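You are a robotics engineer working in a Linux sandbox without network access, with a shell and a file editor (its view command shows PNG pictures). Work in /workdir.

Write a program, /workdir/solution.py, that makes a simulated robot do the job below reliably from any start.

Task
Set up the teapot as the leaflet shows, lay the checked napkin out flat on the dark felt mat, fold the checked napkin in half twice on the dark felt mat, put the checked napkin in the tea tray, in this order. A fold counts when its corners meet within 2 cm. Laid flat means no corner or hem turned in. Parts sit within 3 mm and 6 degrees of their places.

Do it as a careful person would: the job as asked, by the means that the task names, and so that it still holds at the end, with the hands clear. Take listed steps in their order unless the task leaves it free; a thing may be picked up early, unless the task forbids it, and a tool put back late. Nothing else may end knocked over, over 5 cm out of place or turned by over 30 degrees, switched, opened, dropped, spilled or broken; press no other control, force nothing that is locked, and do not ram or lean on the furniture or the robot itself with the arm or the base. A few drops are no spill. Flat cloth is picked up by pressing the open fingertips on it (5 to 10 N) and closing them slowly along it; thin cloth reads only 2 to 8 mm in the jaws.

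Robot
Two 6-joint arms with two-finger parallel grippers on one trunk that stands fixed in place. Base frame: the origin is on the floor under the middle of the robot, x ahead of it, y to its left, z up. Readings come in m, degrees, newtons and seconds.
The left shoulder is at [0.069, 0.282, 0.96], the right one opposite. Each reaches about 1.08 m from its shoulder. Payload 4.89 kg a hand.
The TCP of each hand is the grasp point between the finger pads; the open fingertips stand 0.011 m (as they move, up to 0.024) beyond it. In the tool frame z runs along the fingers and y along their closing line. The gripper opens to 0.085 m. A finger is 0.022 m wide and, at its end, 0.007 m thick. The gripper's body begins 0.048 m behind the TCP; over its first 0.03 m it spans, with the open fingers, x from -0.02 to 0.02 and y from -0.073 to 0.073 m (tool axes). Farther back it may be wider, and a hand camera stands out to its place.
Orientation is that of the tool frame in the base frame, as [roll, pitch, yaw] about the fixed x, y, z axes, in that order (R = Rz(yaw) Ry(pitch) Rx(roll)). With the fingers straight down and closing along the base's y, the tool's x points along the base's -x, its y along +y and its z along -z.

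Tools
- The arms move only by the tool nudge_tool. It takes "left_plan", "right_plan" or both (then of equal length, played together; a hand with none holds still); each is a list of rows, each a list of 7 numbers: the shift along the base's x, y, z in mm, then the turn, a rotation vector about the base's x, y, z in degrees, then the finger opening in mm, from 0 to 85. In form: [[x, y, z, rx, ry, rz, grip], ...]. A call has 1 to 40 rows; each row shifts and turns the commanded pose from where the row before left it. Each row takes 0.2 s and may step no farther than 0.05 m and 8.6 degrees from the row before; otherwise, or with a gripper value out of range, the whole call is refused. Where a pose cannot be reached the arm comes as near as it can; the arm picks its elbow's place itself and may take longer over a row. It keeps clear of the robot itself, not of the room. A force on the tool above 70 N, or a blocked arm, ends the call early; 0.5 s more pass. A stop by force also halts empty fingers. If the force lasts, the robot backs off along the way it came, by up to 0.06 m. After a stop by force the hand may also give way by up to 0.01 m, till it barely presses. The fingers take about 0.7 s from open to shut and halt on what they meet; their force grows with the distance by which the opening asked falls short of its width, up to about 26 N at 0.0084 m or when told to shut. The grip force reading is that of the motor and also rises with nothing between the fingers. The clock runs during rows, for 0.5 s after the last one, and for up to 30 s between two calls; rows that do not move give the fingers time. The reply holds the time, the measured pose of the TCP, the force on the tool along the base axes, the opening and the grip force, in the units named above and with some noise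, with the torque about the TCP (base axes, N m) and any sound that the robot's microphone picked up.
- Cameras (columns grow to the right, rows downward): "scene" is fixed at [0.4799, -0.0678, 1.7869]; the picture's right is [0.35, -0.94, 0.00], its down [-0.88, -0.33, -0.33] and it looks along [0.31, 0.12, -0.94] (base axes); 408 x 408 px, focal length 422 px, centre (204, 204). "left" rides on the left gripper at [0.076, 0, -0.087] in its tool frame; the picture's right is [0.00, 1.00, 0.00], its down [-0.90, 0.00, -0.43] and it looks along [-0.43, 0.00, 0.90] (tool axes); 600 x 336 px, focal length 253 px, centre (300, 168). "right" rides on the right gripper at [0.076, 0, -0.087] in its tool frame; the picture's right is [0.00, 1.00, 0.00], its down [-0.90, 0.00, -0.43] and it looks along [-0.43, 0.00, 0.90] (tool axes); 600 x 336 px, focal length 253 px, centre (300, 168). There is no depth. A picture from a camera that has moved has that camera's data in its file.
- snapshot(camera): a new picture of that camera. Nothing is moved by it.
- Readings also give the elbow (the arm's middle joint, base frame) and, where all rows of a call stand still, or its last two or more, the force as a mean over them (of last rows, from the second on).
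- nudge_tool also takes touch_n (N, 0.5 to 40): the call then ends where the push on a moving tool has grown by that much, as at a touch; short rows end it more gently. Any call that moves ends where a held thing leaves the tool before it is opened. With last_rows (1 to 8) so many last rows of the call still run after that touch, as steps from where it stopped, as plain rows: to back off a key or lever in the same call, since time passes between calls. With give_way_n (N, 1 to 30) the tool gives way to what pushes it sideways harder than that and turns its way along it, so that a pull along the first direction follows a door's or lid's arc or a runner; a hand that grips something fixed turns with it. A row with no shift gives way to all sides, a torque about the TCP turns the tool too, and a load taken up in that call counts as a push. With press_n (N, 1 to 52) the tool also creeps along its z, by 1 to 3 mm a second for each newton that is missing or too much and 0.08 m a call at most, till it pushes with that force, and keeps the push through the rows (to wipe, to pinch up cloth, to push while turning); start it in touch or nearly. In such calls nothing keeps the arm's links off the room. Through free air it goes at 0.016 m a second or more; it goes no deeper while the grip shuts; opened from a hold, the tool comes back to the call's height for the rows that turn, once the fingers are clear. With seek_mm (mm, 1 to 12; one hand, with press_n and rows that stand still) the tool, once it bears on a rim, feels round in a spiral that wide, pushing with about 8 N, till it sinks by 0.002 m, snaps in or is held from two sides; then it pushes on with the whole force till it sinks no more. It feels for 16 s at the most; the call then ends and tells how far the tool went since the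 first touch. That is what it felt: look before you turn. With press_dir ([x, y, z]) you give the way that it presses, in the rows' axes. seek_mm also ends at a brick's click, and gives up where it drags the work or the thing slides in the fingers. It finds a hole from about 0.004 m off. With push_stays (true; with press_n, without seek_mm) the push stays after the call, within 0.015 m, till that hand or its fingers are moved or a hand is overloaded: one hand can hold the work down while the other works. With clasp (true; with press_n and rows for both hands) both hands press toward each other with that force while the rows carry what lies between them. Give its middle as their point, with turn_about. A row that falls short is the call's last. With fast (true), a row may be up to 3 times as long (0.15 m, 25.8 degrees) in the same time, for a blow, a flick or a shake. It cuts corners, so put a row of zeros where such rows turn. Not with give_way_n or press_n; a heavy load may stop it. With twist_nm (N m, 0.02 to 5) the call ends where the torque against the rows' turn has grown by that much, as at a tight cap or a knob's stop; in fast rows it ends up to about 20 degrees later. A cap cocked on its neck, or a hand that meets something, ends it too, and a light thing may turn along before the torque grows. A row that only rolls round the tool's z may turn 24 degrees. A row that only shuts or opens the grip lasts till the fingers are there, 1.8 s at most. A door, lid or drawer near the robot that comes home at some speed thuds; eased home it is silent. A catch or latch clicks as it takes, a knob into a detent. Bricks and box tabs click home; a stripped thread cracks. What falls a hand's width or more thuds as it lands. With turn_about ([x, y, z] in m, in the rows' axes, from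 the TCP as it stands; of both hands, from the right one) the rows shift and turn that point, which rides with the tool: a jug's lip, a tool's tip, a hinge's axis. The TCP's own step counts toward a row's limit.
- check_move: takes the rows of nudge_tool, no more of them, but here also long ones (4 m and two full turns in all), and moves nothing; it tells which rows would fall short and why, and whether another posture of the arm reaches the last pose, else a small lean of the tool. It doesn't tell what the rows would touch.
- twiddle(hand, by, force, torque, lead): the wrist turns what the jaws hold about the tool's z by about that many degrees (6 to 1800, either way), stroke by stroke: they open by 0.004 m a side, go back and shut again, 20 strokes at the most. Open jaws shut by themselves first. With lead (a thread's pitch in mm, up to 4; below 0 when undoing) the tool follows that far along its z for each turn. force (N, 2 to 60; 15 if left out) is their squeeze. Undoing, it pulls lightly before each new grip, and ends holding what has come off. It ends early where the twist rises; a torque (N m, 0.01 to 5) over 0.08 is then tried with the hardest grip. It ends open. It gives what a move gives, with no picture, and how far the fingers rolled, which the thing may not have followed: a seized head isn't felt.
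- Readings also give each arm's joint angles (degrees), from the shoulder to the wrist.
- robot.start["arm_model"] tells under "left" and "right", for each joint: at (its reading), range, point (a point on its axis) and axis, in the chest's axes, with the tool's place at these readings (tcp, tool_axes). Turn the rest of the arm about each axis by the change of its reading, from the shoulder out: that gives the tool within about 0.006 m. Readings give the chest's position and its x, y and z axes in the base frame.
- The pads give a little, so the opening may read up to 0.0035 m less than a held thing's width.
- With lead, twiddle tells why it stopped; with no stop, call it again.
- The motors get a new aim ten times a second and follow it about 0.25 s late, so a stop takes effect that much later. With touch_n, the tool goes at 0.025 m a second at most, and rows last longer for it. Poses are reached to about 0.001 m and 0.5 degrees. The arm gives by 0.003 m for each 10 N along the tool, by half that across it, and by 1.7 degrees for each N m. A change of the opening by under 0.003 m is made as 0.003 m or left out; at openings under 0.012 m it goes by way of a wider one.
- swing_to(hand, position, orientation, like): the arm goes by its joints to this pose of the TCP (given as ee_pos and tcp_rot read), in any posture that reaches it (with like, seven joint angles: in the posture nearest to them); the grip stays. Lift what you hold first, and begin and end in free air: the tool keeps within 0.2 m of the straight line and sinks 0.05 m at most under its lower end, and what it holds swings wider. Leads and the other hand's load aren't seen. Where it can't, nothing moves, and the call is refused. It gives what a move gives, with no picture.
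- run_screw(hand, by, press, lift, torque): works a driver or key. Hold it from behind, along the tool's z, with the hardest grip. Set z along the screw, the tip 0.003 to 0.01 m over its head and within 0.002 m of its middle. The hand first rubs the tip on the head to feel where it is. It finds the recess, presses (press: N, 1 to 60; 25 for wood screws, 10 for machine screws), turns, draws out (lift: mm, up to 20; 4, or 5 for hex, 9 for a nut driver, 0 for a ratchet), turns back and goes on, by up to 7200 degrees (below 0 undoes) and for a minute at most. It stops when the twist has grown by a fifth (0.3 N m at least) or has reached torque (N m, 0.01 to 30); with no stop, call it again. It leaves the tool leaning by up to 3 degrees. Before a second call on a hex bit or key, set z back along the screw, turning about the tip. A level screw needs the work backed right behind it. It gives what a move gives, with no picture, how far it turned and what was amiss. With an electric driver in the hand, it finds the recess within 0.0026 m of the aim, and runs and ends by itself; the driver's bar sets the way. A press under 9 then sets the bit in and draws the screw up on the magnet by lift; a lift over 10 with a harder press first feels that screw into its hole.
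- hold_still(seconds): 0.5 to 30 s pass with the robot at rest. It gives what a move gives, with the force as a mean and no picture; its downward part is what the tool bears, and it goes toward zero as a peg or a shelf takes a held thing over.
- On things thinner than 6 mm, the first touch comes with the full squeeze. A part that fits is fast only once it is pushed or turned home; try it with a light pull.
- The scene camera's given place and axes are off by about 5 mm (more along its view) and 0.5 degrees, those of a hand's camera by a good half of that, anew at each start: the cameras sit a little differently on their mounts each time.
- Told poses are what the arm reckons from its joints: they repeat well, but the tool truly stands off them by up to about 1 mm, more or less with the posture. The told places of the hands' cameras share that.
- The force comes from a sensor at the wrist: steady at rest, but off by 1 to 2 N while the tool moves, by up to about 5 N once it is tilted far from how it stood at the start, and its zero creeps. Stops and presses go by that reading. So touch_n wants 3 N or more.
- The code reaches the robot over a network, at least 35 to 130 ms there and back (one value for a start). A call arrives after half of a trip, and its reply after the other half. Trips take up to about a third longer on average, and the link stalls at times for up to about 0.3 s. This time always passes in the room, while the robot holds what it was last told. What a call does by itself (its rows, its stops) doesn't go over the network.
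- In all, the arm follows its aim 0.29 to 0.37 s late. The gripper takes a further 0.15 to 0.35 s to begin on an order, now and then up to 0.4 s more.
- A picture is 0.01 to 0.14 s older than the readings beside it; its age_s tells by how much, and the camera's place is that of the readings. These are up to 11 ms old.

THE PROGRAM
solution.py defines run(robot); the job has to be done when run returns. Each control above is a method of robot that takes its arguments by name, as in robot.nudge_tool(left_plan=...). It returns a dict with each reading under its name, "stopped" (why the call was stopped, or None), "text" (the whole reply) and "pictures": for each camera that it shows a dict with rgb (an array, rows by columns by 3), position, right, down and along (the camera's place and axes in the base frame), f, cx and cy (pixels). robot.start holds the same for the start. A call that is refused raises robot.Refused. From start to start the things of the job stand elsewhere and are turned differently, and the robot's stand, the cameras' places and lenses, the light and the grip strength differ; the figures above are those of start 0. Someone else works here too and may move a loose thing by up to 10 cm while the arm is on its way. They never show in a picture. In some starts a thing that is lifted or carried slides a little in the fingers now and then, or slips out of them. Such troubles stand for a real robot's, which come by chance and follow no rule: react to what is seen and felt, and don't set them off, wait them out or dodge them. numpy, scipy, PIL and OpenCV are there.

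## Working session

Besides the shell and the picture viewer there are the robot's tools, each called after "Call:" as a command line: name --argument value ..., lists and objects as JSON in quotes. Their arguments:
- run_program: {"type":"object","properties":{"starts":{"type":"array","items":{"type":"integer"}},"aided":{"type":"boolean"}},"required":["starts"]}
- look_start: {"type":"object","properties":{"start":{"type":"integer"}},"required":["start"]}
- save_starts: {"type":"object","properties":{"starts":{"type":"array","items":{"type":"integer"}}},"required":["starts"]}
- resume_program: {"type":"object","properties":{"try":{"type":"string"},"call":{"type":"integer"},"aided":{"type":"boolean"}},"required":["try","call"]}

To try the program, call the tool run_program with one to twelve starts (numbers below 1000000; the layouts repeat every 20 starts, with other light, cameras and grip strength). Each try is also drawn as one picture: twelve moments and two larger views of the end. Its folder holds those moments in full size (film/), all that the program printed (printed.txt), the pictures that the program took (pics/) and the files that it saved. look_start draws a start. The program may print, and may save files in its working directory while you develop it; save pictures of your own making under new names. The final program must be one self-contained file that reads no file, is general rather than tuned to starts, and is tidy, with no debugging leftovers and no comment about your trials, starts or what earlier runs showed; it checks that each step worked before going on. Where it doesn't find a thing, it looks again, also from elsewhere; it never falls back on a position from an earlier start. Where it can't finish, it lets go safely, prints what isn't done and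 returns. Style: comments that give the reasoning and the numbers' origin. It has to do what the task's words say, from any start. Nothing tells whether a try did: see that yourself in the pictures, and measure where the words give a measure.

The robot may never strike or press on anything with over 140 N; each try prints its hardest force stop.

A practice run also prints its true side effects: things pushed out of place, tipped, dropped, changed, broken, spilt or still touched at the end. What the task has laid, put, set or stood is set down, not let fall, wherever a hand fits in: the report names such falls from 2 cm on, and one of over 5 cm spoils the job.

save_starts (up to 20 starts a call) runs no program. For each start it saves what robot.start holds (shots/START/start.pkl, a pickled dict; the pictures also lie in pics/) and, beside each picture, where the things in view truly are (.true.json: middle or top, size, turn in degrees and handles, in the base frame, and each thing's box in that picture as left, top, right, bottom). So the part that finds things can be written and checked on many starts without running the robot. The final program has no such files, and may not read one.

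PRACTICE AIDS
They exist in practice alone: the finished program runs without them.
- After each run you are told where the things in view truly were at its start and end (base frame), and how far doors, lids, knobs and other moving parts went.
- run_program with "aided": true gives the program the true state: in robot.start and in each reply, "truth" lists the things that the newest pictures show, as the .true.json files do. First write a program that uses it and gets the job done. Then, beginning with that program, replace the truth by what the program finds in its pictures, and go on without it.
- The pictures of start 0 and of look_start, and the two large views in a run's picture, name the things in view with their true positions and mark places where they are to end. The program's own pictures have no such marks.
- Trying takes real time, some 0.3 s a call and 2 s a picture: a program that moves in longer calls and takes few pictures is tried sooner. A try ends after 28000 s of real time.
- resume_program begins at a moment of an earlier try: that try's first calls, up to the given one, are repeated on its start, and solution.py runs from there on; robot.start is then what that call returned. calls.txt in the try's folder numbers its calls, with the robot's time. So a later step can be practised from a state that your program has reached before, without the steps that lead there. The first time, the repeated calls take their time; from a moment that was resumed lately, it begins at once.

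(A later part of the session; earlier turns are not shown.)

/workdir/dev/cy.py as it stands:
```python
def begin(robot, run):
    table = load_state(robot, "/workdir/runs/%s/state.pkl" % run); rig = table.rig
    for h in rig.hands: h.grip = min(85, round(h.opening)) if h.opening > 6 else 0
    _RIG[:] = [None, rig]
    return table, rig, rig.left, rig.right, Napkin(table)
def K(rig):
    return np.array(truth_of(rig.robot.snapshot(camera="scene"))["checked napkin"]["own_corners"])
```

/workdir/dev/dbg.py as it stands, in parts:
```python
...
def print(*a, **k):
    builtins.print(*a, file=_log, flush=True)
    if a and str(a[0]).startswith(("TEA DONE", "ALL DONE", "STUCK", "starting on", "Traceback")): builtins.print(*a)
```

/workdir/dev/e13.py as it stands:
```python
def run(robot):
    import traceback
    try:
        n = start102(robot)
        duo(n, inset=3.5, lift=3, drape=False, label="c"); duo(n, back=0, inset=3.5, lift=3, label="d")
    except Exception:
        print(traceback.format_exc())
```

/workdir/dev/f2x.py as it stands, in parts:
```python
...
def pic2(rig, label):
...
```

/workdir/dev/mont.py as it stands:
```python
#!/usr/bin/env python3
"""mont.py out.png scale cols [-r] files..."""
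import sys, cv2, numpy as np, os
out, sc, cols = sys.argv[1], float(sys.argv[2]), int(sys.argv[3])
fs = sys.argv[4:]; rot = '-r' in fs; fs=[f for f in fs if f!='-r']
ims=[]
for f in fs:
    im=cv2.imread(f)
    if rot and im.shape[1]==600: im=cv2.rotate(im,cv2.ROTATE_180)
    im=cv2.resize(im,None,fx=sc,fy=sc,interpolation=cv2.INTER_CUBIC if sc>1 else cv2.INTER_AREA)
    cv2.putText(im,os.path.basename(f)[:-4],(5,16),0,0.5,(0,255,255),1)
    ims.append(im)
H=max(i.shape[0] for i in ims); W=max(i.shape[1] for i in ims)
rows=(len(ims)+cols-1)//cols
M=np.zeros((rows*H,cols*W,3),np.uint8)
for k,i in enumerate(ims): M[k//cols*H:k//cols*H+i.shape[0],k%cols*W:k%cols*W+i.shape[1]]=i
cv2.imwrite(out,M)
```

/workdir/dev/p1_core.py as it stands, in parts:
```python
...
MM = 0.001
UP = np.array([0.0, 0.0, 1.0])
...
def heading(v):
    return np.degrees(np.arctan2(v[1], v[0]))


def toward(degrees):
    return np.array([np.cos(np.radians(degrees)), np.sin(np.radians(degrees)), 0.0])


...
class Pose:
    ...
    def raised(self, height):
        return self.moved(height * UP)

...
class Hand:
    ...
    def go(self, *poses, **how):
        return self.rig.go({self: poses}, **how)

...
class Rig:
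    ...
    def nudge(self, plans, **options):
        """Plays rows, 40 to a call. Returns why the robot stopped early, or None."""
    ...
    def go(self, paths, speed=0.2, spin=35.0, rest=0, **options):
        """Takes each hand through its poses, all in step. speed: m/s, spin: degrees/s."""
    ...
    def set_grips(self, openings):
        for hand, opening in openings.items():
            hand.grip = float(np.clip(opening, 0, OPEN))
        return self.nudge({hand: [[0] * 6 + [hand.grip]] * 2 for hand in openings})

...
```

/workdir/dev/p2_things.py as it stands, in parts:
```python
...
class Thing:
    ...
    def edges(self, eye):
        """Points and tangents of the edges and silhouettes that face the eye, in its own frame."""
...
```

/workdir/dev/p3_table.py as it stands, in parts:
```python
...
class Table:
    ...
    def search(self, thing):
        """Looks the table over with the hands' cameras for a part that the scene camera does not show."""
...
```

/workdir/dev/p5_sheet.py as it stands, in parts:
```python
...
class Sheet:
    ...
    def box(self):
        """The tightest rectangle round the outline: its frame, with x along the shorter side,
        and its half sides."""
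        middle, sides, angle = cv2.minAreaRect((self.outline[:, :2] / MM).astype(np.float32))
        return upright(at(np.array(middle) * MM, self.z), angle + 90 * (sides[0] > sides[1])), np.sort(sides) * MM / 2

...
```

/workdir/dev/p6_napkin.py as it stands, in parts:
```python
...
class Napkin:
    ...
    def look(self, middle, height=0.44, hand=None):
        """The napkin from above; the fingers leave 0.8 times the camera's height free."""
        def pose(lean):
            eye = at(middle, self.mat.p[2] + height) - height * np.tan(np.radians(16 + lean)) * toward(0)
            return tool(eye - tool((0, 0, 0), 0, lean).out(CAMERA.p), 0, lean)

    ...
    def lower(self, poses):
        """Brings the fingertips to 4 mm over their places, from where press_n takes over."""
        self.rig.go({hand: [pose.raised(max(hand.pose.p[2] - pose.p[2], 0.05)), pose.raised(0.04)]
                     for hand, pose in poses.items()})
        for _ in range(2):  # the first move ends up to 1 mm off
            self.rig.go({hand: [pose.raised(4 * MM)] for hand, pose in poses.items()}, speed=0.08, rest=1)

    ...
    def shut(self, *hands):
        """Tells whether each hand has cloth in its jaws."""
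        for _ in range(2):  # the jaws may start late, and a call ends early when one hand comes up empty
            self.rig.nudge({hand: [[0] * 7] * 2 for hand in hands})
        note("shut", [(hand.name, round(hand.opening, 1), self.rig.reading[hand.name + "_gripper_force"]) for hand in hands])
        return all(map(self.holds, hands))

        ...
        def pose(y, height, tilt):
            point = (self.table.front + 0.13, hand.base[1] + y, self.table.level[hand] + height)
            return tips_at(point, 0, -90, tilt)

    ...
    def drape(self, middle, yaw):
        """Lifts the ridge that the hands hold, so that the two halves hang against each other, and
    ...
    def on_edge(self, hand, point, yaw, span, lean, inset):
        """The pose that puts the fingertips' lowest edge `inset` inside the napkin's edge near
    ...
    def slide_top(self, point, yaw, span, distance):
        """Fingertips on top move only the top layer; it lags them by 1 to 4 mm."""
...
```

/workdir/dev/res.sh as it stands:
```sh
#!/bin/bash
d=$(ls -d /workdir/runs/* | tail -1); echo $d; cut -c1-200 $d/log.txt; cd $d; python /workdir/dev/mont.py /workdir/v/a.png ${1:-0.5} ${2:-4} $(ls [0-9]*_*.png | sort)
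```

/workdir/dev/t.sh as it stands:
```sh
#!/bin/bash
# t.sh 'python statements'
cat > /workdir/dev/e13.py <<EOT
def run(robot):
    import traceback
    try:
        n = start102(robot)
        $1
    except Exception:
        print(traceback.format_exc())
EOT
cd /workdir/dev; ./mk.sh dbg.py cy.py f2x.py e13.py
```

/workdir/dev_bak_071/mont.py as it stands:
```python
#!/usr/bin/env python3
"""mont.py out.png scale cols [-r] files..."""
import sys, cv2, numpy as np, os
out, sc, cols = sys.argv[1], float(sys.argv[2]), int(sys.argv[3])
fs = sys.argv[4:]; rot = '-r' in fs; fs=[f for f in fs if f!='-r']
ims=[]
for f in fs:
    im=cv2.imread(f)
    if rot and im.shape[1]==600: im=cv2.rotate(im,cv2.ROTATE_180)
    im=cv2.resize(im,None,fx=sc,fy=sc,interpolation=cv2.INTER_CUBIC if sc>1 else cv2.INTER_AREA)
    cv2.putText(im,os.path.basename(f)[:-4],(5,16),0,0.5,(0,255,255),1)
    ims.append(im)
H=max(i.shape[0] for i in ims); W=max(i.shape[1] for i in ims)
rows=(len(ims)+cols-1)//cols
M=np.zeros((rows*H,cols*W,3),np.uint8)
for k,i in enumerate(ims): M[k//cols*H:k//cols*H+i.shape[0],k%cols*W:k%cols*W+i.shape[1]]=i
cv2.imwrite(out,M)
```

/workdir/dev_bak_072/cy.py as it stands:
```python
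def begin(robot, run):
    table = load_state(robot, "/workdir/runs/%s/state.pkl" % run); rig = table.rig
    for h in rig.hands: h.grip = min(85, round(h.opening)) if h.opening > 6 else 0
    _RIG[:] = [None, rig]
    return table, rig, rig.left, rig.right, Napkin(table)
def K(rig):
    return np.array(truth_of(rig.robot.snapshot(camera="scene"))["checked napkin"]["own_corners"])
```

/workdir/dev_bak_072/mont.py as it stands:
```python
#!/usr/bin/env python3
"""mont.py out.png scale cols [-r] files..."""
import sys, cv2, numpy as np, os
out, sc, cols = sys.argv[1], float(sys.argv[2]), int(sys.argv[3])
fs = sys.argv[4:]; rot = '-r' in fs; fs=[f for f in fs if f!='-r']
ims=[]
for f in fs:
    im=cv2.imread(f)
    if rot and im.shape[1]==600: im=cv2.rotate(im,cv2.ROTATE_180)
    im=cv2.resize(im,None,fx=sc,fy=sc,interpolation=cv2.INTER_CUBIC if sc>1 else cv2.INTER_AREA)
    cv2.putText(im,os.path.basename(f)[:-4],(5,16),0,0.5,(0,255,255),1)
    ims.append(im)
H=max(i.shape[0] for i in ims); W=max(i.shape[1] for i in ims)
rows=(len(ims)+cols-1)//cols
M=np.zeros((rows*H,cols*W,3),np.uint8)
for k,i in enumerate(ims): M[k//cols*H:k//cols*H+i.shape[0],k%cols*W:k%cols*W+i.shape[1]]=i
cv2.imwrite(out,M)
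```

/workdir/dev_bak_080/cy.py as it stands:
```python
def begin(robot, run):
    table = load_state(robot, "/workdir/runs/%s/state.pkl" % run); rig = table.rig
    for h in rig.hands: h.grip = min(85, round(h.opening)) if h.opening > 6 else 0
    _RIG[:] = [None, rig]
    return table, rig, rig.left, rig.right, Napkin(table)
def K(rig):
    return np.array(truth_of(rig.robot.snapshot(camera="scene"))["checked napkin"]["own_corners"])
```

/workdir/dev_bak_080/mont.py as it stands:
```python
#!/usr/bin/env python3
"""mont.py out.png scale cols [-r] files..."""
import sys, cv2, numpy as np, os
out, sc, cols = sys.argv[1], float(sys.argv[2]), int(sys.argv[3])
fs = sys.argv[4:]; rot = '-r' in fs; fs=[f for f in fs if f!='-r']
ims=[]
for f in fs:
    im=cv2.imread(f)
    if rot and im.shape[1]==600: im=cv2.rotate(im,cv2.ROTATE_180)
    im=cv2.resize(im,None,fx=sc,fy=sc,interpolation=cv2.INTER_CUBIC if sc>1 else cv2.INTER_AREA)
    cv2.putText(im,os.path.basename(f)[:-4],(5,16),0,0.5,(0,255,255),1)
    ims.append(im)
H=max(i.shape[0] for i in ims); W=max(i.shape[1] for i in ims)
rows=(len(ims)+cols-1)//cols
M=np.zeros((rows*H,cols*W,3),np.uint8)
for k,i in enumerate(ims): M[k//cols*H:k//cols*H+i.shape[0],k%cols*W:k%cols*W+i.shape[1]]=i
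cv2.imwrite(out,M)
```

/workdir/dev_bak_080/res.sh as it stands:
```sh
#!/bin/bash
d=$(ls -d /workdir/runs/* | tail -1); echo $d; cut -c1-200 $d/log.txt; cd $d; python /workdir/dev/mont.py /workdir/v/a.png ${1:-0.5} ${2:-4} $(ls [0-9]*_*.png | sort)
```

Call:
resume_program --try "082_start102" --call 309 --aided true

```text
start 102: the program ran to its end; ended at 720 s after 80 calls; force stops 0; side effects: none; picture: runs/087_start102/film.png
truly, at the start (base frame, m): tealight glass middle [0.927, -0.132, 0.749], turned 135.0 degrees; tealight middle [0.686, -0.18, 0.751], turned -68.0 degrees; warmer cross middle [0.661, -0.021, 0.75], turned 125.0 degrees; teapot middle [0.962, -0.008, 0.781], turned 20.0 degrees; tea infuser middle [0.807, -0.158, 0.773], turned 4.0 degrees; teapot lid middle [0.793, -0.004, 0.759], turned -169.0 degrees; checked napkin middle [0.885, 0.279, 0.758], its own corners [[0.853, 0.394, 0.741], [0.839, 0.276, 0.743], [0.888, 0.16, 0.741], [0.915, 0.322, 0.741]], 32% lying open; dark felt mat top [0.828, -0.03, 0.743], turned 180.0 degrees; tea tray top [0.843, -0.36, 0.746], turned 180.0 degrees; tea tray middle [0.843, -0.36, 0.752], turned -90.0 degrees; tea warmer middle [0.971, -0.36, 0.768], turned -90.0 degrees
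truly, at the end (base frame, m): tealight glass middle [0.971, -0.36, 0.758], turned 120.0 degrees; tealight middle [0.97, -0.36, 0.764], turned -99.0 degrees; warmer cross middle [0.97, -0.36, 0.789], turned 90.0 degrees; teapot middle [0.971, -0.36, 0.834], turned -89.0 degrees; tea infuser middle [0.972, -0.361, 0.852], turned -12.0 degrees; teapot lid middle [0.973, -0.361, 0.891], turned 166.0 degrees; checked napkin middle [0.833, -0.072, 0.748], its own corners [[0.905, -0.008, 0.744], [0.905, -0.019, 0.746], [0.898, -0.012, 0.75], [0.894, -0.007, 0.744]], 26% lying open; dark felt mat top [0.828, -0.03, 0.743], turned 180.0 degrees; tea tray top [0.843, -0.36, 0.746], turned 180.0 degrees; tea tray middle [0.843, -0.36, 0.752], turned -90.0 degrees; tea set leaflet middle [1.184, -0.063, 0.873], turned -90.0 degrees; tea warmer middle [0.971, -0.36, 0.768], turned -90.0 degrees
```

```bash
cd /workdir/dev; ./res.sh 1 5 | grep -v close
```

```text
/workdir/runs/087_start102
== c {'back': 9, 'span': 48, 'lean': 10, 'inset': 3.5, 'slide': 0, 'press': 5, 'creased': False, 'low': 17, 'lift': 3}
01look t 615.5 open 0.53 top 0.753 K [[741, 133, 746], [960, -37, 744], [962, -42, 749], [745, 129, 746]] near 7.0 all 282.0
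edge right [0.975  1.709  2.3239]
edge left [-2.1007 -1.5913 -0.7363]
4 cdown w 48.1 48.5 top 0.753 [[741, 133, 746], [959, -38, 744], [958, -44, 749], [747, 127, 747]] [-0.5 -0.4  5.4] D 280.0
5 chalf w 29.6 30.4 top 0.759 [[748, 129, 746], [952, -33, 744], [952, -42, 750], [753, 122, 746]] [-1.2  1.   4.5] D 266.0
6 clow w 16.7 16.3 top 0.766 [[754, 125, 745], [949, -31, 744], [948, -40, 748], [759, 119, 746]] [-0.4  0.1  5.1] D 255.0
7 clift w 16.3 16.3 top 0.766 [[754, 125, 745], [949, -32, 744], [949, -41, 748], [759, 118, 746]] [-0.3  0.   1.2] D 256.0
shut [('right', 1.5, 24.5), ('left', 2.5, 35.3)]
8 cshut w 1.5 2.5 top 0.767 [[763, 125, 745], [948, -33, 744], [944, -35, 748], [767, 119, 746]] [-0.1 -0.2  0.9] D 243.0
== d {'back': 0, 'span': 48, 'lean': 10, 'inset': 3.5, 'slide': 0, 'press': 5, 'creased': False, 'low': 17, 'lift': 3}
09look t 667.9 open 0.49 top 0.759 K [[757, 129, 745], [954, -35, 744], [954, -39, 749], [756, 125, 746]] near 6.0 all 259.0
edge right [0.5016 2.1438 3.4519]
edge left [-0.4691  0.9872  2.9789]
12 ddown w 48.1 48.5 top 0.759 [[757, 129, 745], [954, -35, 744], [954, -40, 749], [755, 125, 746]] [ 0.1 -0.8  5.4] D 260.0
13 dhalf w 29.6 30.4 top 0.768 [[758, 128, 746], [952, -33, 744], [951, -37, 748], [759, 124, 746]] [-0.6 -0.3  5.4] D 254.0
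14 dlow w 16.3 16.0 top 0.77 [[760, 124, 746], [948, -28, 744], [947, -32, 748], [761, 120, 747]] [-1.7  0.7  5.5] D 244.0
15 dlift w 16.3 16.0 top 0.77 [[760, 124, 746], [948, -28, 744], [947, -31, 748], [761, 120, 746]] [-0.5 -0.9  0.8] D 243.0
shut [('right', 1.5, 35.8), ('left', 4.7, 4.3)]
16 dshut w 1.5 4.7 top 0.771 [[760, 124, 746], [944, -26, 744], [944, -30, 748], [761, 120, 746]] [-0.4 -0.6  0.8] D 240.0
17drape t 702.8 open 0.11 K [[960, -7, 752], [975, -25, 754], [982, -20, 764], [959, -10, 759]] tips [[953, -11, 877], [953, -123, 878]] w [2.9, 1.5]
18look t 720.2 open 0.26 top 0.777 K [[905, -8, 744], [905, -19, 746], [898, -12, 750], [894, -7, 744]] near 11.0 all 16.0
```

View /workdir/v/a.png

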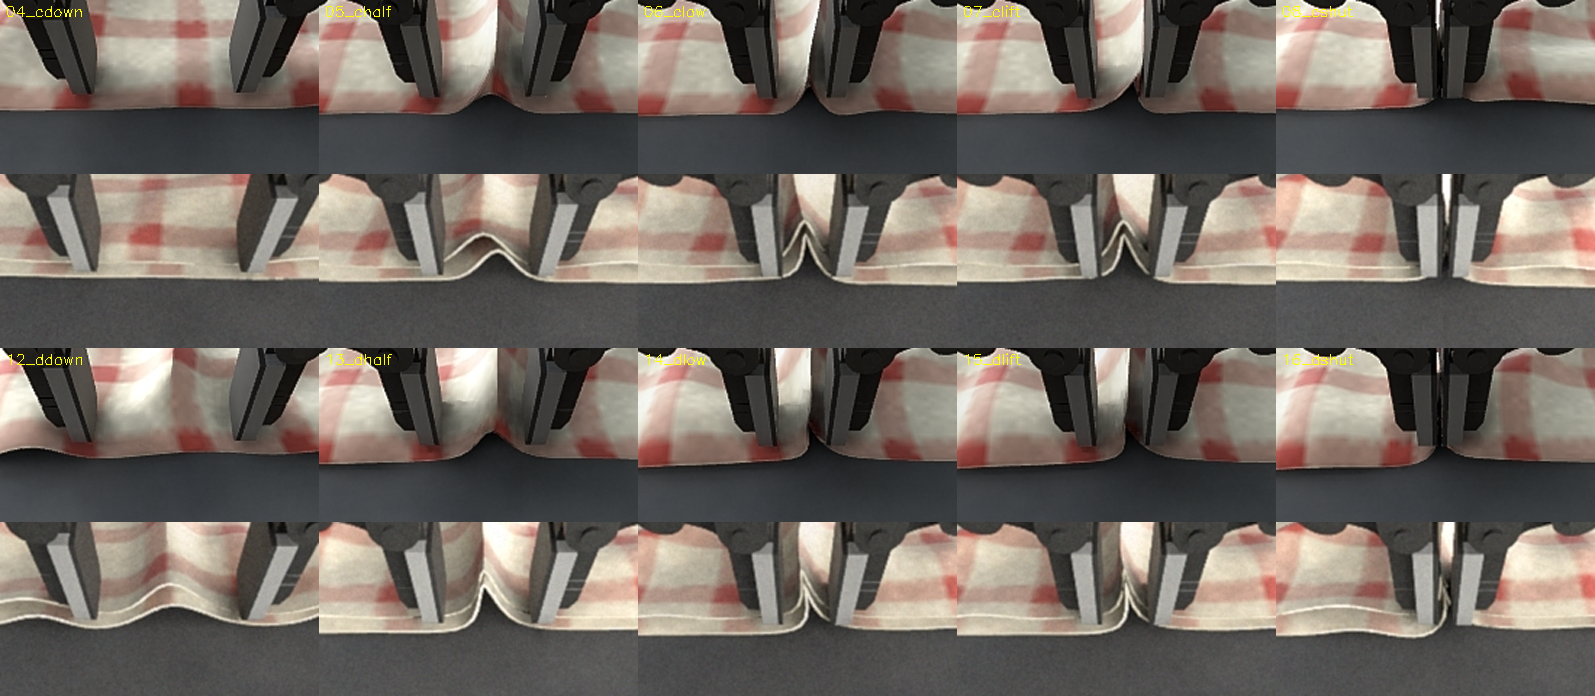

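```bash
cd /workdir/dev; cat > f11.py <<'EOT'
import re,ast,glob,sys,numpy as np
np.set_printoptions(suppress=True,precision=1,linewidth=200)
for f in sorted(sum([glob.glob(f'/workdir/runs/{r}_*/log.txt') for r in sys.argv[1:]],[])):
    L=open(f).read().split('\n'); first=True; Kc=Kf=None; edges=[]
    for i,l in enumerate(L):
        if l.startswith('edge'): edges.append(l)
        m=re.match(r'(\d+)(\w+) t ([\d.]+) .*?K (\[\[.*?\]\])( tips (\[\[.*?\]\]))?( w (\[.*?\]))?',l)
        if not m: continue
        K=np.array(ast.literal_eval(m[4]),float)
        if m[2]=='close': Kc=K; top=re.search(r'top ([\d.]+)',l)[1]
        if m[2]=='look': Kf=K; topf=re.search(r'top ([\d.]+)',l)[1]
        if m[2] in('f2','f2no') and first:
            first=False
            T=np.array(ast.literal_eval(m[6]),float); a=T[0]-T[1]; a[2]=0; span=np.linalg.norm(a); a/=span; b=np.array([a[1],-a[0],0])
            o=np.argsort(Kc@b); idx=[]
            for pair in (o[:2],o[2:]):
                mv=(Kc-Kf)[pair]@a; t,low=pair[np.argsort(mv)]; idx+= [low,t]
            P0=Kc[idx]; Pf=Kf[idx]
            offs=lambda P:np.array([(P[0]-P[1])@a,(P[2]-P[3])@a])
            lat=lambda P:np.array([(P[0]-P[1])@b,(P[2]-P[3])@b])
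            print(f.split('/')[-2].replace('_start','/').ljust(8),m[2].ljust(4),'w',m[8].ljust(11),'off before',offs(Pf),'after',offs(P0),'lat',lat(P0),'top',topf,top,'span',round(span),'yaw',round(np.degrees(np.arctan2(a[1],a[0]))), 'lowhem-R', np.round((P0[[0,2]].mean(0)-T[1])@a,1), [e.split('[')[1][:-1].split()[1][:4] for e in edges[-2:]])
EOT
python f11.py 069 071 072 075 082
```

```text
069/0    f2no w [0.7, 2.0]  off before [  0.7 -17.8] after [  1.4 -13.5] lat [ -7.1 -17.6] top 0.75 0.754 span 114 yaw 45 lowhem-R 116.3 ['0.08', '5.59']
069/10   f2   w [2.5, 2.0]  off before [ 0.6 -0.2] after [3.6 0.8] lat [-6.7 -0.6] top 0.761 0.762 span 118 yaw 51 lowhem-R 124.9 ['-2.2', '2.48']
069/11   f2no w [2.4, 1.5]  off before [1.2 1.7] after [2.9 3.4] lat [-7.5 -5.3] top 0.755 0.753 span 114 yaw 51 lowhem-R 125.2 ['-0.1', '2.53']
069/14   f2no w [1.6, 2.0]  off before [0.2 1.9] after [2.1 5. ] lat [-3.9  0.1] top 0.748 0.752 span 116 yaw 55 lowhem-R 126.2 ['-2.3', '5.27']
069/16   f2   w [5.0, 4.0]  off before [-0.2  1.2] after [5.9 2.3] lat [-2.2  4.5] top 0.755 0.757 span 115 yaw 51 lowhem-R 122.0 ['-2.0', '6.05']
069/17   f2   w [2.8, 1.6]  off before [0.8 1. ] after [2.7 3.6] lat [-6.1 -0.4] top 0.75 0.753 span 117 yaw 50 lowhem-R 126.4 ['0.58', '1.49']
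069/18   f2no w [2.1, 1.5]  off before [ -0.9 -17.3] after [  0.2 -16.6] lat [ -7.8 -17.5] top 0.752 0.753 span 115 yaw 51 lowhem-R 116.3 ['-0.9', '3.54']
069/5    f2   w [3.5, 1.6]  off before [ 1.3 -8.3] after [ 3.6 -6.1] lat [-6.7 -2.8] top 0.766 0.757 span 119 yaw 51 lowhem-R 120.7 ['-1.5', '2.65']
069/7    f2no w [2.3, 2.1]  off before [19.1  0.8] after [21.3  1.7] lat [-11.8   3.8] top 0.768 0.768 span 114 yaw 51 lowhem-R 125.9 ['-1.1', '5.95']
071/0    f2   w [5.1, 2.7]  off before [1.4 4.2] after [2.1 6.4] lat [-0.8  0.5] top 0.76 0.76 span 113 yaw 44 lowhem-R 124.4 ['-1.3', '5.78']
071/21   f2   w [2.0, 2.0]  off before [0.  0.8] after [1.9 2.8] lat [-4.1  0.3] top 0.758 0.759 span 112 yaw 51 lowhem-R 124.8 ['-0.9', '6.47']
071/23   f2   w [2.3, 1.6]  off before [-4.2  1.4] after [-3.9  2.5] lat [3.2 3.1] top 0.75 0.753 span 117 yaw 51 lowhem-R 123.5 ['-2.0', '3.32']
071/26   f2   w [2.4, 1.5]  off before [2.3 2.1] after [3.9 4.6] lat [-12.4  -3.9] top 0.758 0.759 span 114 yaw 50 lowhem-R 123.3 ['1.20', '2.61']
071/27   f2   w [3.2, 2.2]  off before [2.5 3.1] after [4.  6.5] lat [-4.6 -7.9] top 0.751 0.753 span 117 yaw 51 lowhem-R 127.4 ['-2.9', '3.94']
071/29   f2   w [2.0, 1.7]  off before [-1.1 -0.5] after [-0.9  3.3] lat [4.1 1.4] top 0.751 0.752 span 114 yaw 57 lowhem-R 124.6 ['-1.8', '7.07']
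071/32   f2   w [1.9, 1.9]  off before [2.2 0. ] after [3.9 1.9] lat [-3.2  2.3] top 0.75 0.753 span 114 yaw 51 lowhem-R 126.0 ['-2.5', '6.88']
071/33   f2   w [2.8, 1.6]  off before [1.4 0.9] after [2.3 4.2] lat [-1.9  0.5] top 0.75 0.753 span 115 yaw 51 lowhem-R 126.3 ['-2.1', '4.77']
071/35   f2   w [2.3, 1.6]  off before [1.5 5. ] after [3.1 9.8] lat [-5.5  1.8] top 0.755 0.754 span 118 yaw 47 lowhem-R 125.5 ['-3.9', '3.50']
071/8    f2   w [7.5, 2.1]  off before [0.4 0.6] after [3.4 3.1] lat [ 1.1 11.7] top 0.756 0.755 span 114 yaw 51 lowhem-R 124.6 ['1.82', '3.48']
072/30   f2   w [2.5, 2.0]  off before [2.  1.5] after [2.3 3.3] lat [-8.3 -3.9] top 0.75 0.753 span 118 yaw 51 lowhem-R 124.1 ['2.19', '-2.0']
072/31   f2   w [2.5, 1.9]  off before [ 2.8 -0.6] after [4.5 0. ] lat [-2.4  6.4] top 0.758 0.756 span 118 yaw 51 lowhem-R 123.5 ['3.02', '-1.0']
072/32   f2   w [2.9, 2.4]  off before [2.3 1.1] after [2.6 2.3] lat [-11.1  -1.9] top 0.759 0.759 span 116 yaw 51 lowhem-R 122.4 ['2.84', '0.59']
072/34   f2   w [5.5, 2.9]  off before [-3.5 -0.3] after [-3.2  0.6] lat [5.9 0.8] top 0.752 0.751 span 119 yaw 55 lowhem-R 123.3 ['0.67', '-0.4']
072/36   f2   w [2.8, 1.6]  off before [-1.1  3. ] after [-0.8  3.3] lat [-5.8  2.5] top 0.752 0.752 span 119 yaw 51 lowhem-R 123.5 ['-0.3', '-1.1']
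072/37   f2   w [3.1, 2.0]  off before [1.5 0.1] after [2.7 1.3] lat [-6.1  1.5] top 0.752 0.753 span 117 yaw 51 lowhem-R 122.5 ['3.77', '-0.4']
072/38   f2   w [4.1, 1.7]  off before [3.6 3.6] after [4.5 4.5] lat [-8.8  4. ] top 0.757 0.757 span 118 yaw 51 lowhem-R 124.9 ['0.97', '-0.7']
072/39   f2   w [2.7, 1.6]  off before [4.5 0.7] after [5.2 1.2] lat [-9.4 -4.9] top 0.755 0.755 span 117 yaw 51 lowhem-R 124.3 ['0.92', '-0.2']
072/42   f2   w [3.5, 1.6]  off before [-1.9  0.5] after [0.5 2.9] lat [-5.6 -1.1] top 0.751 0.753 span 116 yaw 50 lowhem-R 123.9 ['2.28', '0.12']
072/44   f2   w [4.0, 1.6]  off before [3.5 1.8] after [4.7 3.4] lat [-7.6 -2.1] top 0.756 0.756 span 118 yaw 58 lowhem-R 125.4 ['-0.6', '0.74']
072/49   f2   w [3.6, 2.0]  off before [-0.5  0.1] after [0.1 2.5] lat [-7.2 -1.6] top 0.749 0.752 span 117 yaw 57 lowhem-R 121.5 ['2.90', '0.46']
075/40   f2   w [1.2, 1.5]  off before [1.3 0.7] after [2.7 2.1] lat [-5.7  0.7] top 0.751 0.753 span 119 yaw 44 lowhem-R 124.8 ['0.28', '-0.4']
075/43   f2   w [3.3, 2.0]  off before [0.4 1. ] after [0.5 2.2] lat [-5.6 -0.5] top 0.75 0.753 span 117 yaw 51 lowhem-R 123.7 ['2.03', '1.12']
075/46   f2no w [3.6, 0.0]  off before [-2.1  0.6] after [-0.4  1.7] lat [-10.   -2.7] top 0.756 0.753 span 119 yaw 51 lowhem-R 124.3 ['1.02', '-1.0']
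075/47   f2no w [0.0, 2.4]  off before [ 3.  -1.8] after [ 5.3 -1.1] lat [-4.6  4.9] top 0.754 0.755 span 118 yaw 49 lowhem-R 121.8 ['3.56', '-4.2']
075/48   f2   w [2.4, 1.6]  off before [3.2 2. ] after [5.5 3.2] lat [-5.9 -4. ] top 0.758 0.758 span 114 yaw 50 lowhem-R 124.7 ['0.66', '2.79']
075/50   f2   w [2.3, 1.6]  off before [0.9 1.5] after [1.2 3.4] lat [-4.9 -5.4] top 0.752 0.753 span 117 yaw 51 lowhem-R 124.1 ['1.84', '-0.6']
075/51   f2   w [4.1, 1.6]  off before [1.1 0.5] after [1.9 0.9] lat [-6.9 -2.1] top 0.753 0.754 span 113 yaw 49 lowhem-R 122.9 ['1.77', '2.04']
075/53   f2   w [2.9, 1.7]  off before [0.  1.5] after [1.8 4.1] lat [-4.1  1.8] top 0.75 0.753 span 118 yaw 50 lowhem-R 125.5 ['-0.7', '1.01']
075/54   f2   w [5.1, 1.6]  off before [-0.2 -1.8] after [0.9 0. ] lat [-5.6  0. ] top 0.75 0.753 span 117 yaw 54 lowhem-R 122.9 ['3.13', '-0.3']
075/55   f2   w [2.8, 1.5]  off before [4.4 0.1] after [5.2 1.4] lat [-9.  0.] top 0.758 0.759 span 115 yaw 47 lowhem-R 123.4 ['1.28', '0.56']
075/64   f2   w [3.6, 1.7]  off before [ 5.  -1.1] after [ 6.1 -0.6] lat [-16.1  -0.8] top 0.757 0.758 span 117 yaw 56 lowhem-R 123.6 ['1.88', '1.56']
082/100  f2   w [2.4, 1.8]  off before [0.4 1.2] after [1.  6.3] lat [-8.5 -2.4] top 0.751 0.754 span 114 yaw 43 lowhem-R 124.6 ['-0.0', '0.35']
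082/101  f2   w [3.2, 2.4]  off before [-1.1  0.2] after [-0.3  0.7] lat [-7.8  0.7] top 0.759 0.753 span 115 yaw 48 lowhem-R 123.0 ['-0.4', '-1.1']
082/102  f2   w [2.1, 1.5]  off before [-0.4 -2.5] after [-0.4 -2.4] lat [5.6 3.4] top 0.753 0.753 span 114 yaw 49 lowhem-R 121.8 ['1.09', '-2.3']
082/103  f2   w [2.8, 1.7]  off before [0.9 0.2] after [1.8 1.5] lat [-7.  -1.3] top 0.75 0.754 span 113 yaw 48 lowhem-R 122.6 ['0.72', '1.14']
082/104  f2   w [2.3, 1.7]  off before [-5.5  0.8] after [-4.9  1.1] lat [ 7. -2.] top 0.757 0.757 span 114 yaw 56 lowhem-R 122.3 ['-2.0', '2.31']
082/105  f2no w [2.9, 0.0]  off before [0.9 0. ] after [1.8 1.9] lat [-4.1  2.3] top 0.751 0.752 span 116 yaw 50 lowhem-R 124.6 ['1.56', '-3.2']
082/106  f2   w [2.4, 1.6]  off before [ 0.2 -0.5] after [1.8 1.4] lat [-5.5  0.1] top 0.753 0.754 span 113 yaw 49 lowhem-R 120.4 ['2.75', '0.59']
082/107  f2   w [4.4, 2.7]  off before [5.3 0. ] after [8.9 2.8] lat [-8.   1.6] top 0.763 0.762 span 112 yaw 48 lowhem-R 120.7 ['2.41', '1.36']
082/108  f2   w [3.2, 2.0]  off before [-2.6  0.3] after [-1.3  5.1] lat [ 9.1 -1.8] top 0.759 0.758 span 115 yaw 49 lowhem-R 123.2 ['1.72', '-0.3']
082/109  f2   w [2.1, 2.1]  off before [-0.  1.] after [0.6 5. ] lat [9.4 0.1] top 0.753 0.753 span 115 yaw 55 lowhem-R 122.8 ['0.87', '2.45']
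082/111  f2   w [3.1, 2.3]  off before [-0.4  1.3] after [0.5 2.5] lat [-8.5 -6.2] top 0.751 0.753 span 112 yaw 49 lowhem-R 124.6 ['-0.4', '2.52']
```

```bash
cd /workdir/dev; cat >> f2x.py <<'EOT'
def one(n, h, pose, span, press, label, low=17, lift=4, slide=np.zeros(3), after=np.zeros(3), pics=True):
    rig = n.rig; z = [0] * 6
    P = dict(press_n=press, press_dir=[0, 0, -1])
    rig.set_grips({h: span}); n.lower({h: pose})
    widths = np.linspace(span, low, int((span - low) / 4) + 1); m = len(widths) // 2
    d = [*(slide / (len(widths) - 1)), 0, 0, 0]
    if pics:
        rig.nudge({h: [z + [span]] * 6}, push_stays=True, **P); pic2(rig, label + "down")
        rig.nudge({h: [z + [span]] * 2 + [d + [w] for w in widths[1:m + 1]] + [z + [widths[m]]]}, push_stays=True, **P); pic2(rig, label + "half")
        rig.nudge({h: [z + [widths[m]]] + [d + [w] for w in widths[m + 1:]] + [z + [low]] * 3}, **P); pic2(rig, label + "low")
    else:
        rig.nudge({h: [z + [span]] * 5 + [d + [w] for w in widths[1:]] + [z + [low]] * 3}, **P)
    h.grip = 0
    rig.nudge({h: [[0, 0, lift, 0, 0, 0, low], [*after, 0, 0, 0, low], z + [low]]})
    if pics: pic2(rig, label + "lift")
    ok = n.shut(h)
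    if pics: pic2(rig, label + "shut")
    return ok
def seq(n, back=9, span=48, lean=10, inset=2.5, linset=1.3, slide=0, after=0, press=5, shift=5, low=17, lift=4, raise_left=0, label="s"):
    L, R, rig = n.left, n.right, n.rig
    print("==", label, dict(back=back, span=span, lean=lean, inset=inset, slide=slide, press=press, low=low, lift=lift, raise_left=raise_left))
    sheet = n.look(n.mat.p + (-0.02, 0.02, 0), 0.36, R)
    frame, half = sheet.box()
    across = frame.R[:, 0] * np.sign(frame.R[:, 0] @ toward(n.slant)); yaw = heading(across)
    fold, hem = frame.p - half[0] * across, frame.p + half[0] * across
    if back: n.slide_top(fold + 0.035 * across, yaw, 70, -back * MM)
    fold += shift * MM * np.cross(UP, across)
    n.on_edge(R, fold, yaw, span, lean, inset * MM)
    ok = one(n, L, n.on_edge(L, hem, heading(-across), 48, 17, linset * MM), 48, 5, label, pics=False)
    if raise_left: L.go(L.pose.raised(raise_left * MM), speed=0.05, rest=1)
    ok = one(n, R, n.on_edge(R, fold, yaw, span, lean, inset * MM), span, press, label, low, lift, slide * across, after * across) and ok
    if raise_left: L.go(L.pose.raised(-raise_left * MM), speed=0.05, rest=1)
    if ok:
        middle = n.mat.p - (0, 0.045 + 0.3 * n.mat.p[1], 0)
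        n.drape(middle, 0); n.look(middle, 0.29)
EOT
./t.sh 'seq(n, raise_left=10, inset=3)'
```

```text
2321 ../solution.py
```

Call:
resume_program --try "082_start102" --call 309 --aided true

```text
start 102: the program ran to its end; ended at 701 s after 62 calls; force stops 0; side effects: none; picture: runs/088_start102/film.png
truly, at the start (base frame, m): tealight glass middle [0.927, -0.132, 0.749], turned 135.0 degrees; tealight middle [0.686, -0.18, 0.751], turned -68.0 degrees; warmer cross middle [0.661, -0.021, 0.75], turned 125.0 degrees; teapot middle [0.962, -0.008, 0.781], turned 20.0 degrees; tea infuser middle [0.807, -0.158, 0.773], turned 4.0 degrees; teapot lid middle [0.793, -0.004, 0.759], turned -169.0 degrees; checked napkin middle [0.885, 0.279, 0.758], its own corners [[0.853, 0.394, 0.741], [0.839, 0.276, 0.743], [0.888, 0.16, 0.741], [0.915, 0.322, 0.741]], 32% lying open; dark felt mat top [0.828, -0.03, 0.743], turned 180.0 degrees; tea tray top [0.843, -0.36, 0.746], turned 180.0 degrees; tea tray middle [0.843, -0.36, 0.752], turned -90.0 degrees; tea warmer middle [0.971, -0.36, 0.768], turned -90.0 degrees
truly, at the end (base frame, m): tealight glass middle [0.971, -0.36, 0.758], turned 120.0 degrees; tealight middle [0.97, -0.36, 0.764], turned -99.0 degrees; warmer cross middle [0.97, -0.36, 0.789], turned 90.0 degrees; teapot middle [0.971, -0.36, 0.834], turned -89.0 degrees; tea infuser middle [0.972, -0.361, 0.852], turned -12.0 degrees; teapot lid middle [0.973, -0.361, 0.891], turned 166.0 degrees; checked napkin middle [0.848, -0.097, 0.752], its own corners [[0.872, -0.098, 0.744], [0.936, -0.146, 0.762], [0.896, -0.002, 0.747], [0.896, -0.007, 0.744]], 31% lying open; dark felt mat top [0.828, -0.03,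 0.743], turned 180.0 degrees; tea tray top [0.843, -0.36, 0.746], turned 180.0 degrees; tea tray middle [0.843, -0.36, 0.752], turned -90.0 degrees; tea set leaflet middle [1.184, -0.063, 0.873], turned -90.0 degrees; tea warmer middle [0.971, -0.36, 0.768], turned -90.0 degrees
```

```bash
cd /workdir/dev; ./res.sh 1 5 | grep -v close
```

```text
/workdir/runs/088_start102
== s {'back': 9, 'span': 48, 'lean': 10, 'inset': 3, 'slide': 0, 'press': 5, 'low': 17, 'lift': 4, 'raise_left': 10}
01look t 615.5 open 0.53 top 0.753 K [[741, 133, 746], [960, -37, 744], [962, -42, 749], [745, 129, 746]] near 7.0 all 282.0
edge right [0.7499 1.1142 1.5663]
edge left [-2.2633 -1.9852 -1.6517]
shut [('left', 2.1, 24.7)]
edge right [1.9375 3.1032 3.6504]
5 sdown w 48.1 2.1 top 0.774 [[764, 133, 746], [956, -26, 744], [952, -17, 747], [770, 127, 746]] [ 1.3 -1.   4.7] D 249.0
6 shalf w 30.0 2.1 top 0.774 [[761, 130, 746], [952, -31, 744], [949, -23, 747], [768, 124, 747]] [-0.5 -0.3  5.3] D 250.0
7 slow w 17.3 2.1 top 0.774 [[757, 126, 746], [949, -36, 744], [946, -27, 747], [763, 120, 746]] [-0.5  0.2  5.2] D 251.0
8 slift w 16.7 2.1 top 0.774 [[757, 126, 746], [949, -36, 744], [946, -27, 747], [764, 121, 746]] [ 0.3 -0.3  0.5] D 251.0
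shut [('right', 2.1, 14.5)]
9 sshut w 2.1 2.1 top 0.774 [[757, 126, 746], [947, -39, 744], [942, -30, 748], [764, 120, 746]] [ 0.5 -0.4  0.8] D 252.0
10drape t 683.5 open 0.16 K [[868, -108, 750], [941, -128, 744], [986, -4, 766], [964, -16, 758]] tips [[953, -11, 878], [953, -123, 879]] w [2.1, 2.1]
11look t 700.8 open 0.31 top 0.787 K [[872, -98, 744], [936, -146, 762], [896, -2, 747], [896, -7, 744]] near 82.0 all 150.0
```

View /workdir/v/a.png

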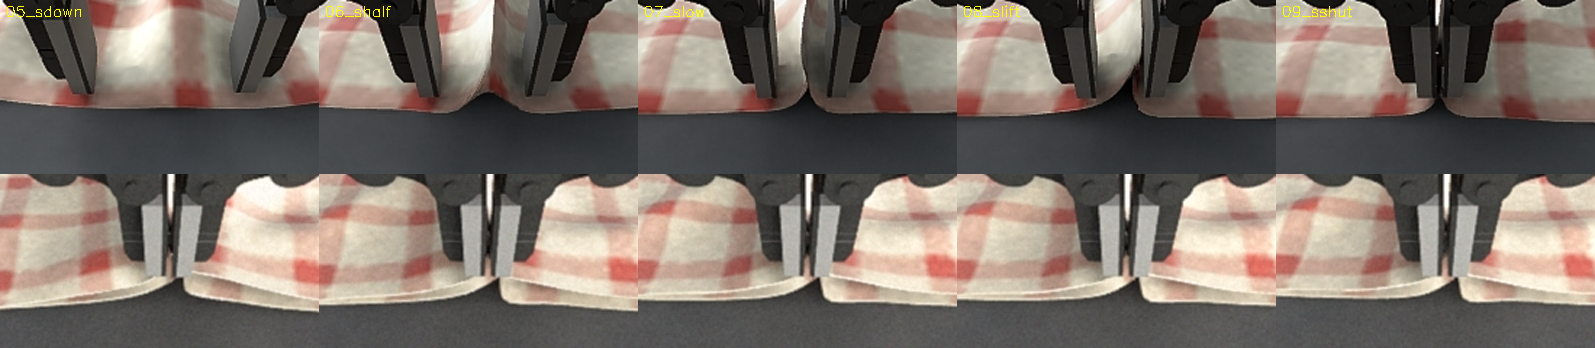

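```bash
cd /workdir/dev; python f8.py 071 072 075 | cut -c1-175; cat brief.py
```

```text
071/0#21   skew -4.5 pred -0.4 hang [-14.5  -3.5  -6.5] len 0.0 off -4.5 span 113 [5.1, 2.7] [2.7, 2.7] moved [14.9 17.  -8.4 -7.1] [-3.2 -2.4 -3.  -0.2] dz -3.0 spand 114
071/21#41  skew 0.0 pred -1.0 hang [-35.5   2.5  -0.5] len -3.5 off 2.3 span 115 [2.4, 2.0] [2.4, 2.0] moved [ 15.8  15.4 -14.5 -15.4] [ 1.  -1.8  3.8  1.8] dz -1.0 spand 114
071/23#20  skew 0.0 pred -1.8 hang [-19.5   5.5  -2.5] len -3.0 off -0.2 span 117 [2.3, 1.6] [2.3, 1.6] moved [ 16.1  15.8 -15.1 -12.8] [-2.4  1.2 -2.  -0.1] dz 0.0 spand 118
071/23#50  skew 6.5 pred -0.8 hang [-27.5   6.5 -10. ] len 0.5 off -3.3 span 116 [3.2, 1.6] [2.8, 1.2] moved [ 17.7  17.  -12.3 -10.1] [-1.1 -0.4 -2.3 -1.8] dz 0.0 spand 116
071/26#35  skew 7.0 pred -5.8 hang [-25.5   6.5  -4.5] len -3.5 off -2.2 span 114 [2.4, 1.5] [2.4, 1.5] moved [ 18.   16.4 -10.8 -15.4] [ 3.4  0.7 -1.2  2.8] dz 1.0 spand 114
071/27#20  skew 8.0 pred -0.6 hang [-34.5  10.   -5. ] len -2.0 off -1.9 span 117 [3.2, 2.2] [3.2, 2.2] moved [ 17.4  18.9 -10.1 -14. ] [-3.9 -2.7 -8.2 -5. ] dz -1.0 spand 117
071/29#19  skew 8.0 pred 0.8 hang [-60.5   7.  -15. ] len -6.0 off 0.8 span 114 [2.0, 1.7] [2.0, 1.7] moved [ 17.4  17.2 -16.6 -14.7] [-3.  -0.8 -0.  -1.2] dz 0.0 spand 115
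071/33#23  skew 10.0 pred 1.9 hang [-6.5 13.5 -3.5] len -2.5 off -0.2 span 115 [2.8, 1.6] [2.3, 1.6] moved [ 18.9  18.1 -11.9 -11.7] [ 3.6  3.  -4.4 -3. ] dz 0.0 spand 116
071/35#32  skew 10.5 pred -0.7 hang [-51.   12.5 -14. ] len -3.0 off -4.4 span 118 [2.3, 1.6] [2.3, 1.6] moved [ 19.8  18.3 -13.  -12.2] [-0.8 -2.2 -5.1 -4.4] dz 0.0 spand 118
072/30#19  skew 5.5 pred -1.2 hang [-22.5   8.   -2. ] len -4.0 off -0.6 span 118 [2.5, 2.0] [2.5, 2.0] moved [ 19.1  16.1 -12.6 -15.1] [-1.4 -2.5 -5.  -1.9] dz -2.0 spand 118
072/31#39  skew 5.5 pred -1.4 hang [-8.5  7.  -6.5] len -1.0 off -2.2 span 118 [2.5, 1.9] [2.5, 1.5] moved [ 18.4  17.7 -15.8 -18.9] [-0.6 -1.2 -1.1 -3.6] dz -1.0 spand 118
072/34#19  skew 0.0 pred -1.1 hang [-14.    2.5  -4. ] len 0.0 off -1.7 span 119 [5.5, 2.9] [5.1, 2.5] moved [ 16.9  19.3 -12.4 -11. ] [ 2.2  3.9 -1.5 -1.7] dz -1.0 spand 119
072/36#19  skew 7.5 pred -1.8 hang [-41.5   9.    0.5] len -5.0 off -0.5 span 119 [2.8, 1.6] [2.8, 1.6] moved [ 17.7  16.7 -14.5 -13.1] [-1.2 -3.2 -2.7 -2.9] dz -3.0 spand 120
072/37#18  skew 4.0 pred -3.6 hang [-21.5   7.5  -3.5] len -1.0 off -1.8 span 117 [3.1, 2.0] [3.1, 2.0] moved [ 17.9  15.6 -14.1 -14.1] [ 1.8 -0.1  1.4  1.4] dz 1.0 spand 116
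072/38#37  skew 14.5 pred -2.0 hang [-26.   21.   -6.5] len -1.0 off 0.1 span 118 [4.1, 1.7] [4.1, 1.7] moved [ 15.6  13.4 -17.2 -14.2] [-0.3 -0.7 -1.   0.1] dz 0.0 spand 118
072/39#18  skew 9.5 pred -3.9 hang [-28.  18.  -8.] len -2.0 off -2.1 span 117 [2.7, 1.6] [2.7, 1.6] moved [ 16.9  16.1 -13.  -15. ] [-1.7 -2.4 -1.5 -0.6] dz -2.0 spand 118
072/42#24  skew 5.0 pred -4.9 hang [-10.   7.  -8.] len -2.0 off -2.5 span 116 [3.5, 1.6] [3.5, 1.6] moved [ 16.5  15.5 -12.9 -13.4] [ 2.  -1.4 -1.7  0.5] dz 0.0 spand 116
072/49#20  skew 9.0 pred 1.4 hang [-27.   13.5  -6. ] len -2.0 off 0.8 span 117 [3.6, 2.0] [3.2, 2.0] moved [ 18.9  17.2 -13.9 -15.3] [ 3.8  2.8 -0.6 -0.3] dz -1.0 spand 117
075/40#18  skew 3.5 pred -4.7 hang [-39.    4.5 -11.5] len -3.0 off 0.1 span 119 [1.2, 1.5] [1.2, 1.5] moved [ 17.7  17.1 -16.9 -16.9] [-0.3 -5.3 -4.6 -4.6] dz -1.0 spand 119
075/40#86  skew -1.5 pred 1.2 hang [-27.5  12.   -4.5] len -3.0 off -0.2 span 118 [2.0, 2.0] [2.0, 2.0] moved [ 17.6  15.5 -17.6 -18.3] [ 2.4  1.7 -3.9 -6. ] dz -1.0 spand 118
075/43#20  skew 6.0 pred -3.5 hang [-12.5   8.5  -5. ] len -1.5 off 0.8 span 117 [3.3, 2.0] [2.6, 2.0] moved [ 18.1  15.9 -15.1 -15.9] [ 3.2  2.7 -2.1 -2.7] dz -2.0 spand 117
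075/43#82  skew 5.0 pred -5.2 hang [-31.    9.5  -7.5] len 0.0 off -1.3 span 119 [3.3, 2.0] [3.3, 1.7] moved [ 19.7  16.8 -15.  -14.1] [ 6.   4.9 -0.8  1.3] dz -2.0 spand 119
075/46#41  skew 3.5 pred -6.5 hang [-29.5   8.5  -3.5] len -0.5 off 1.0 span 118 [4.7, 1.5] [4.7, 1.5] moved [ 15.8  12.3 -15.9 -13.1] [ 1.3  2.4 -2.7 -3. ] dz -1.0 spand 118
075/46#71  skew 13.0 pred -6.2 hang [-30.5  17.5  -6.5] len -3.0 off -0.7 span 114 [3.6, 1.5] [2.1, 1.5] moved [ 22.9  21.3 -14.8 -16.1] [8.4 7.1 0.8 2.3] dz -1.0 spand 114
075/48#18  skew 3.5 pred -4.4 hang [-15.5   8.   -5.5] len -1.5 off -2.9 span 114 [2.4, 1.6] [2.4, 1.6] moved [ 20.1  18.6 -12.8 -14.7] [ 2.5  1.2 -0.3  2. ] dz -1.0 spand 115
075/48#63  skew 9.5 pred -3.9 hang [-47.   17.  -12.5] len 0.0 off -2.5 span 116 [2.0, 1.6] [2.0, 1.6] moved [ 19.5  23.2 -11.2 -14.7] [4.8 6.7 2.3 1.9] dz -1.0 spand 117
075/48#93  skew 12.0 pred 2.2 hang [-26.   14.5  -3. ] len -5.0 off -1.1 span 116 [3.6, 1.6] [3.6, 1.6] moved [ 19.   18.3 -14.6 -12.9] [ 5.4  6.1  3.5 -1.7] dz 0.0 spand 116
075/50#20  skew 12.5 pred -2.5 hang [-11.5  20.5  -7. ] len -2.5 off -2.4 span 117 [2.3, 1.6] [2.3, 1.6] moved [ 15.9  16.5 -10.9 -16.3] [ 2.7  1.9 -2.5  0.9] dz 0.0 spand 117
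075/50#67  skew 4.5 pred 3.1 hang [-10.    6.   -4.5] len 1.0 off -0.6 span 118 [2.3, 2.3] [2.3, 2.3] moved [ 14.1  13.7 -18.8 -20.2] [-1.4  2.2  3.9  4.1] dz 0.0 spand 117
075/51#18  skew 12.5 pred -5.7 hang [-29.   17.5  -5.5] len -1.5 off -1.3 span 113 [4.1, 1.6] [4.1, 1.6] moved [ 18.   15.7 -10.2 -12.3] [ 3.6  1.7 -3.5 -2.6] dz -2.0 spand 11
075/51#47  skew 1.0 pred -3.9 hang [-29.   15.   -4.5] len -0.5 off -2.0 span 116 [2.4, 1.9] [2.4, 1.9] moved [ 18.8  17.2 -10.6 -14.9] [3.9 1.3 0.3 0.7] dz 1.0 spand 117
075/53#18  skew 3.5 pred -4.1 hang [-10.5   7.5  -2.5] len -5.0 off 1.2 span 118 [2.9, 1.7] [2.9, 1.7] moved [ 16.4  15.  -17.  -15.5] [0.7 0.9 0.  1.3] dz -1.0 spand 117
075/54#20  skew 8.0 pred -1.0 hang [-18.5  13.   -4.5] len -1.5 off 2.4 span 117 [5.1, 1.6] [4.7, 1.6] moved [ 16.2  13.2 -16.6 -16.8] [ 3.2  2.3 -1.  -2.4] dz 0.0 spand 117
075/54#51  skew 1.5 pred 0.8 hang [-19.    2.5  -2.5] len -0.5 off 3.7 span 115 [2.7, 2.3] [2.7, 2.3] moved [  9.8  16.3 -17.4 -16.6] [-1.6  3.1 -1.5 -0.9] dz 0.0 spand 115
075/55#20  skew 15.5 pred -4.2 hang [-16.5  17.5  -5.5] len -1.0 off 2.9 span 115 [2.8, 1.5] [2.5, 1.5] moved [ 15.   12.8 -17.  -18.4] [3.1 2.4 0.5 0.6] dz -1.0 spand 115
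075/55#44  skew 8.5 pred -5.2 hang [-32.    9.5  -9. ] len -1.0 off -0.6 span 116 [2.5, 1.9] [2.5, 1.9] moved [ 17.   19.9 -13.5 -15.6] [ 4.   6.8 -2.  -1.2] dz 0.0 spand 117
075/64#23  skew 17.0 pred -10.3 hang [-35.5  14.   -2. ] len -2.0 off 4.5 span 117 [3.6, 1.7] [3.6, 1.7] moved [ 15.2  11.1 -18.6 -17.8] [4.2 1.4 0.8 1.3] dz 1.0 spand 116
075/64#82  skew 2.5 pred 1.2 hang [-17.    4.5  -1. ] len -2.0 off 2.5 span 117 [2.8, 2.5] [2.8, 2.5] moved [  7.8  13.5 -17.6 -15.1] [-0.7  3.3  6.   4.1] dz 2.0 spand 119
[ 6.51 -2.36 -1.97 -0.54 10.04 -5.62] [4.87 2.88 1.63 2.08 5.49 3.48]
[[ 1.   -0.3  -0.15  0.15  0.79 -0.22]
 [-0.3   1.   -0.09 -0.05 -0.24  0.06]
 [-0.15 -0.09  1.   -0.17 -0.06 -0.09]
 [ 0.15 -0.05 -0.17  1.    0.01  0.45]
 [ 0.79 -0.24 -0.06  0.01  1.   -0.17]
 [-0.22  0.06 -0.09  0.45 -0.17  1.  ]]
import sys,re,ast,numpy as np,glob
run=sys.argv[1]
for s in sys.argv[2:]:
    out=[];K=None;n=''
    for l in open(f'/workdir/runs/{run}_start{s}/log.txt'):
        l=l.strip()
        m=re.match(r'(\d+)(\w+) t ([\d.]+) .*?K (\[\[.*?\]\])',l)
        if m: n=m[1];K=np.array(ast.literal_eval(m[4]));t=float(m[3]); 
        if m and m[2] in('f2no',): out.append('f2no')
        if l.startswith('flat?'):
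            w=l.split(); b=re.findall(r'\[.*?\]',l); out.append(f'[{n}]{w[1]}/{int(float(w[2])*1000)}{"" if w[3]=="True" else "OUT"}b{b[1].replace(" ","")}')
        elif l.startswith('folded?'):
            h=re.findall(r'[\d.]+',l); D=np.linalg.norm(K[:,None]-K,axis=2)
            d=np.sort(D,1)[:,1].max() if D.max()>150 else D.max()
            out.append(f'F[{n}]{float(h[0])*1000:.0f}x{float(h[1])*1000:.0f}=>{d:.0f}(z{K[:,2].max()-744})')
        elif l.startswith('shut'): out.append('s'+'+'.join(x[0]+y for x,y in re.findall(r"'(\w+)', ([\d.]+)",l)))
        elif l.startswith('short'): out.append('sh'+','.join('%.0f'%float(x) for x in re.findall(r'-?[\d.]+',l)[:2])+'c'+l.split()[-1])
        elif l.startswith('NIP'): out.append(l.replace(' ','_'))
        elif l.startswith('tip '): out.append('tip'+l.split()[1])
        elif l.startswith('kite'): out.append('kite'+l.split()[1])
        elif l.startswith(('lost','REACH','STUCK','starting','ALL','TEA')): out.append('<'+l[:60].replace('starting on the napkin again','AGAIN')+'>')
    print(s,':',' '.join(out))
```

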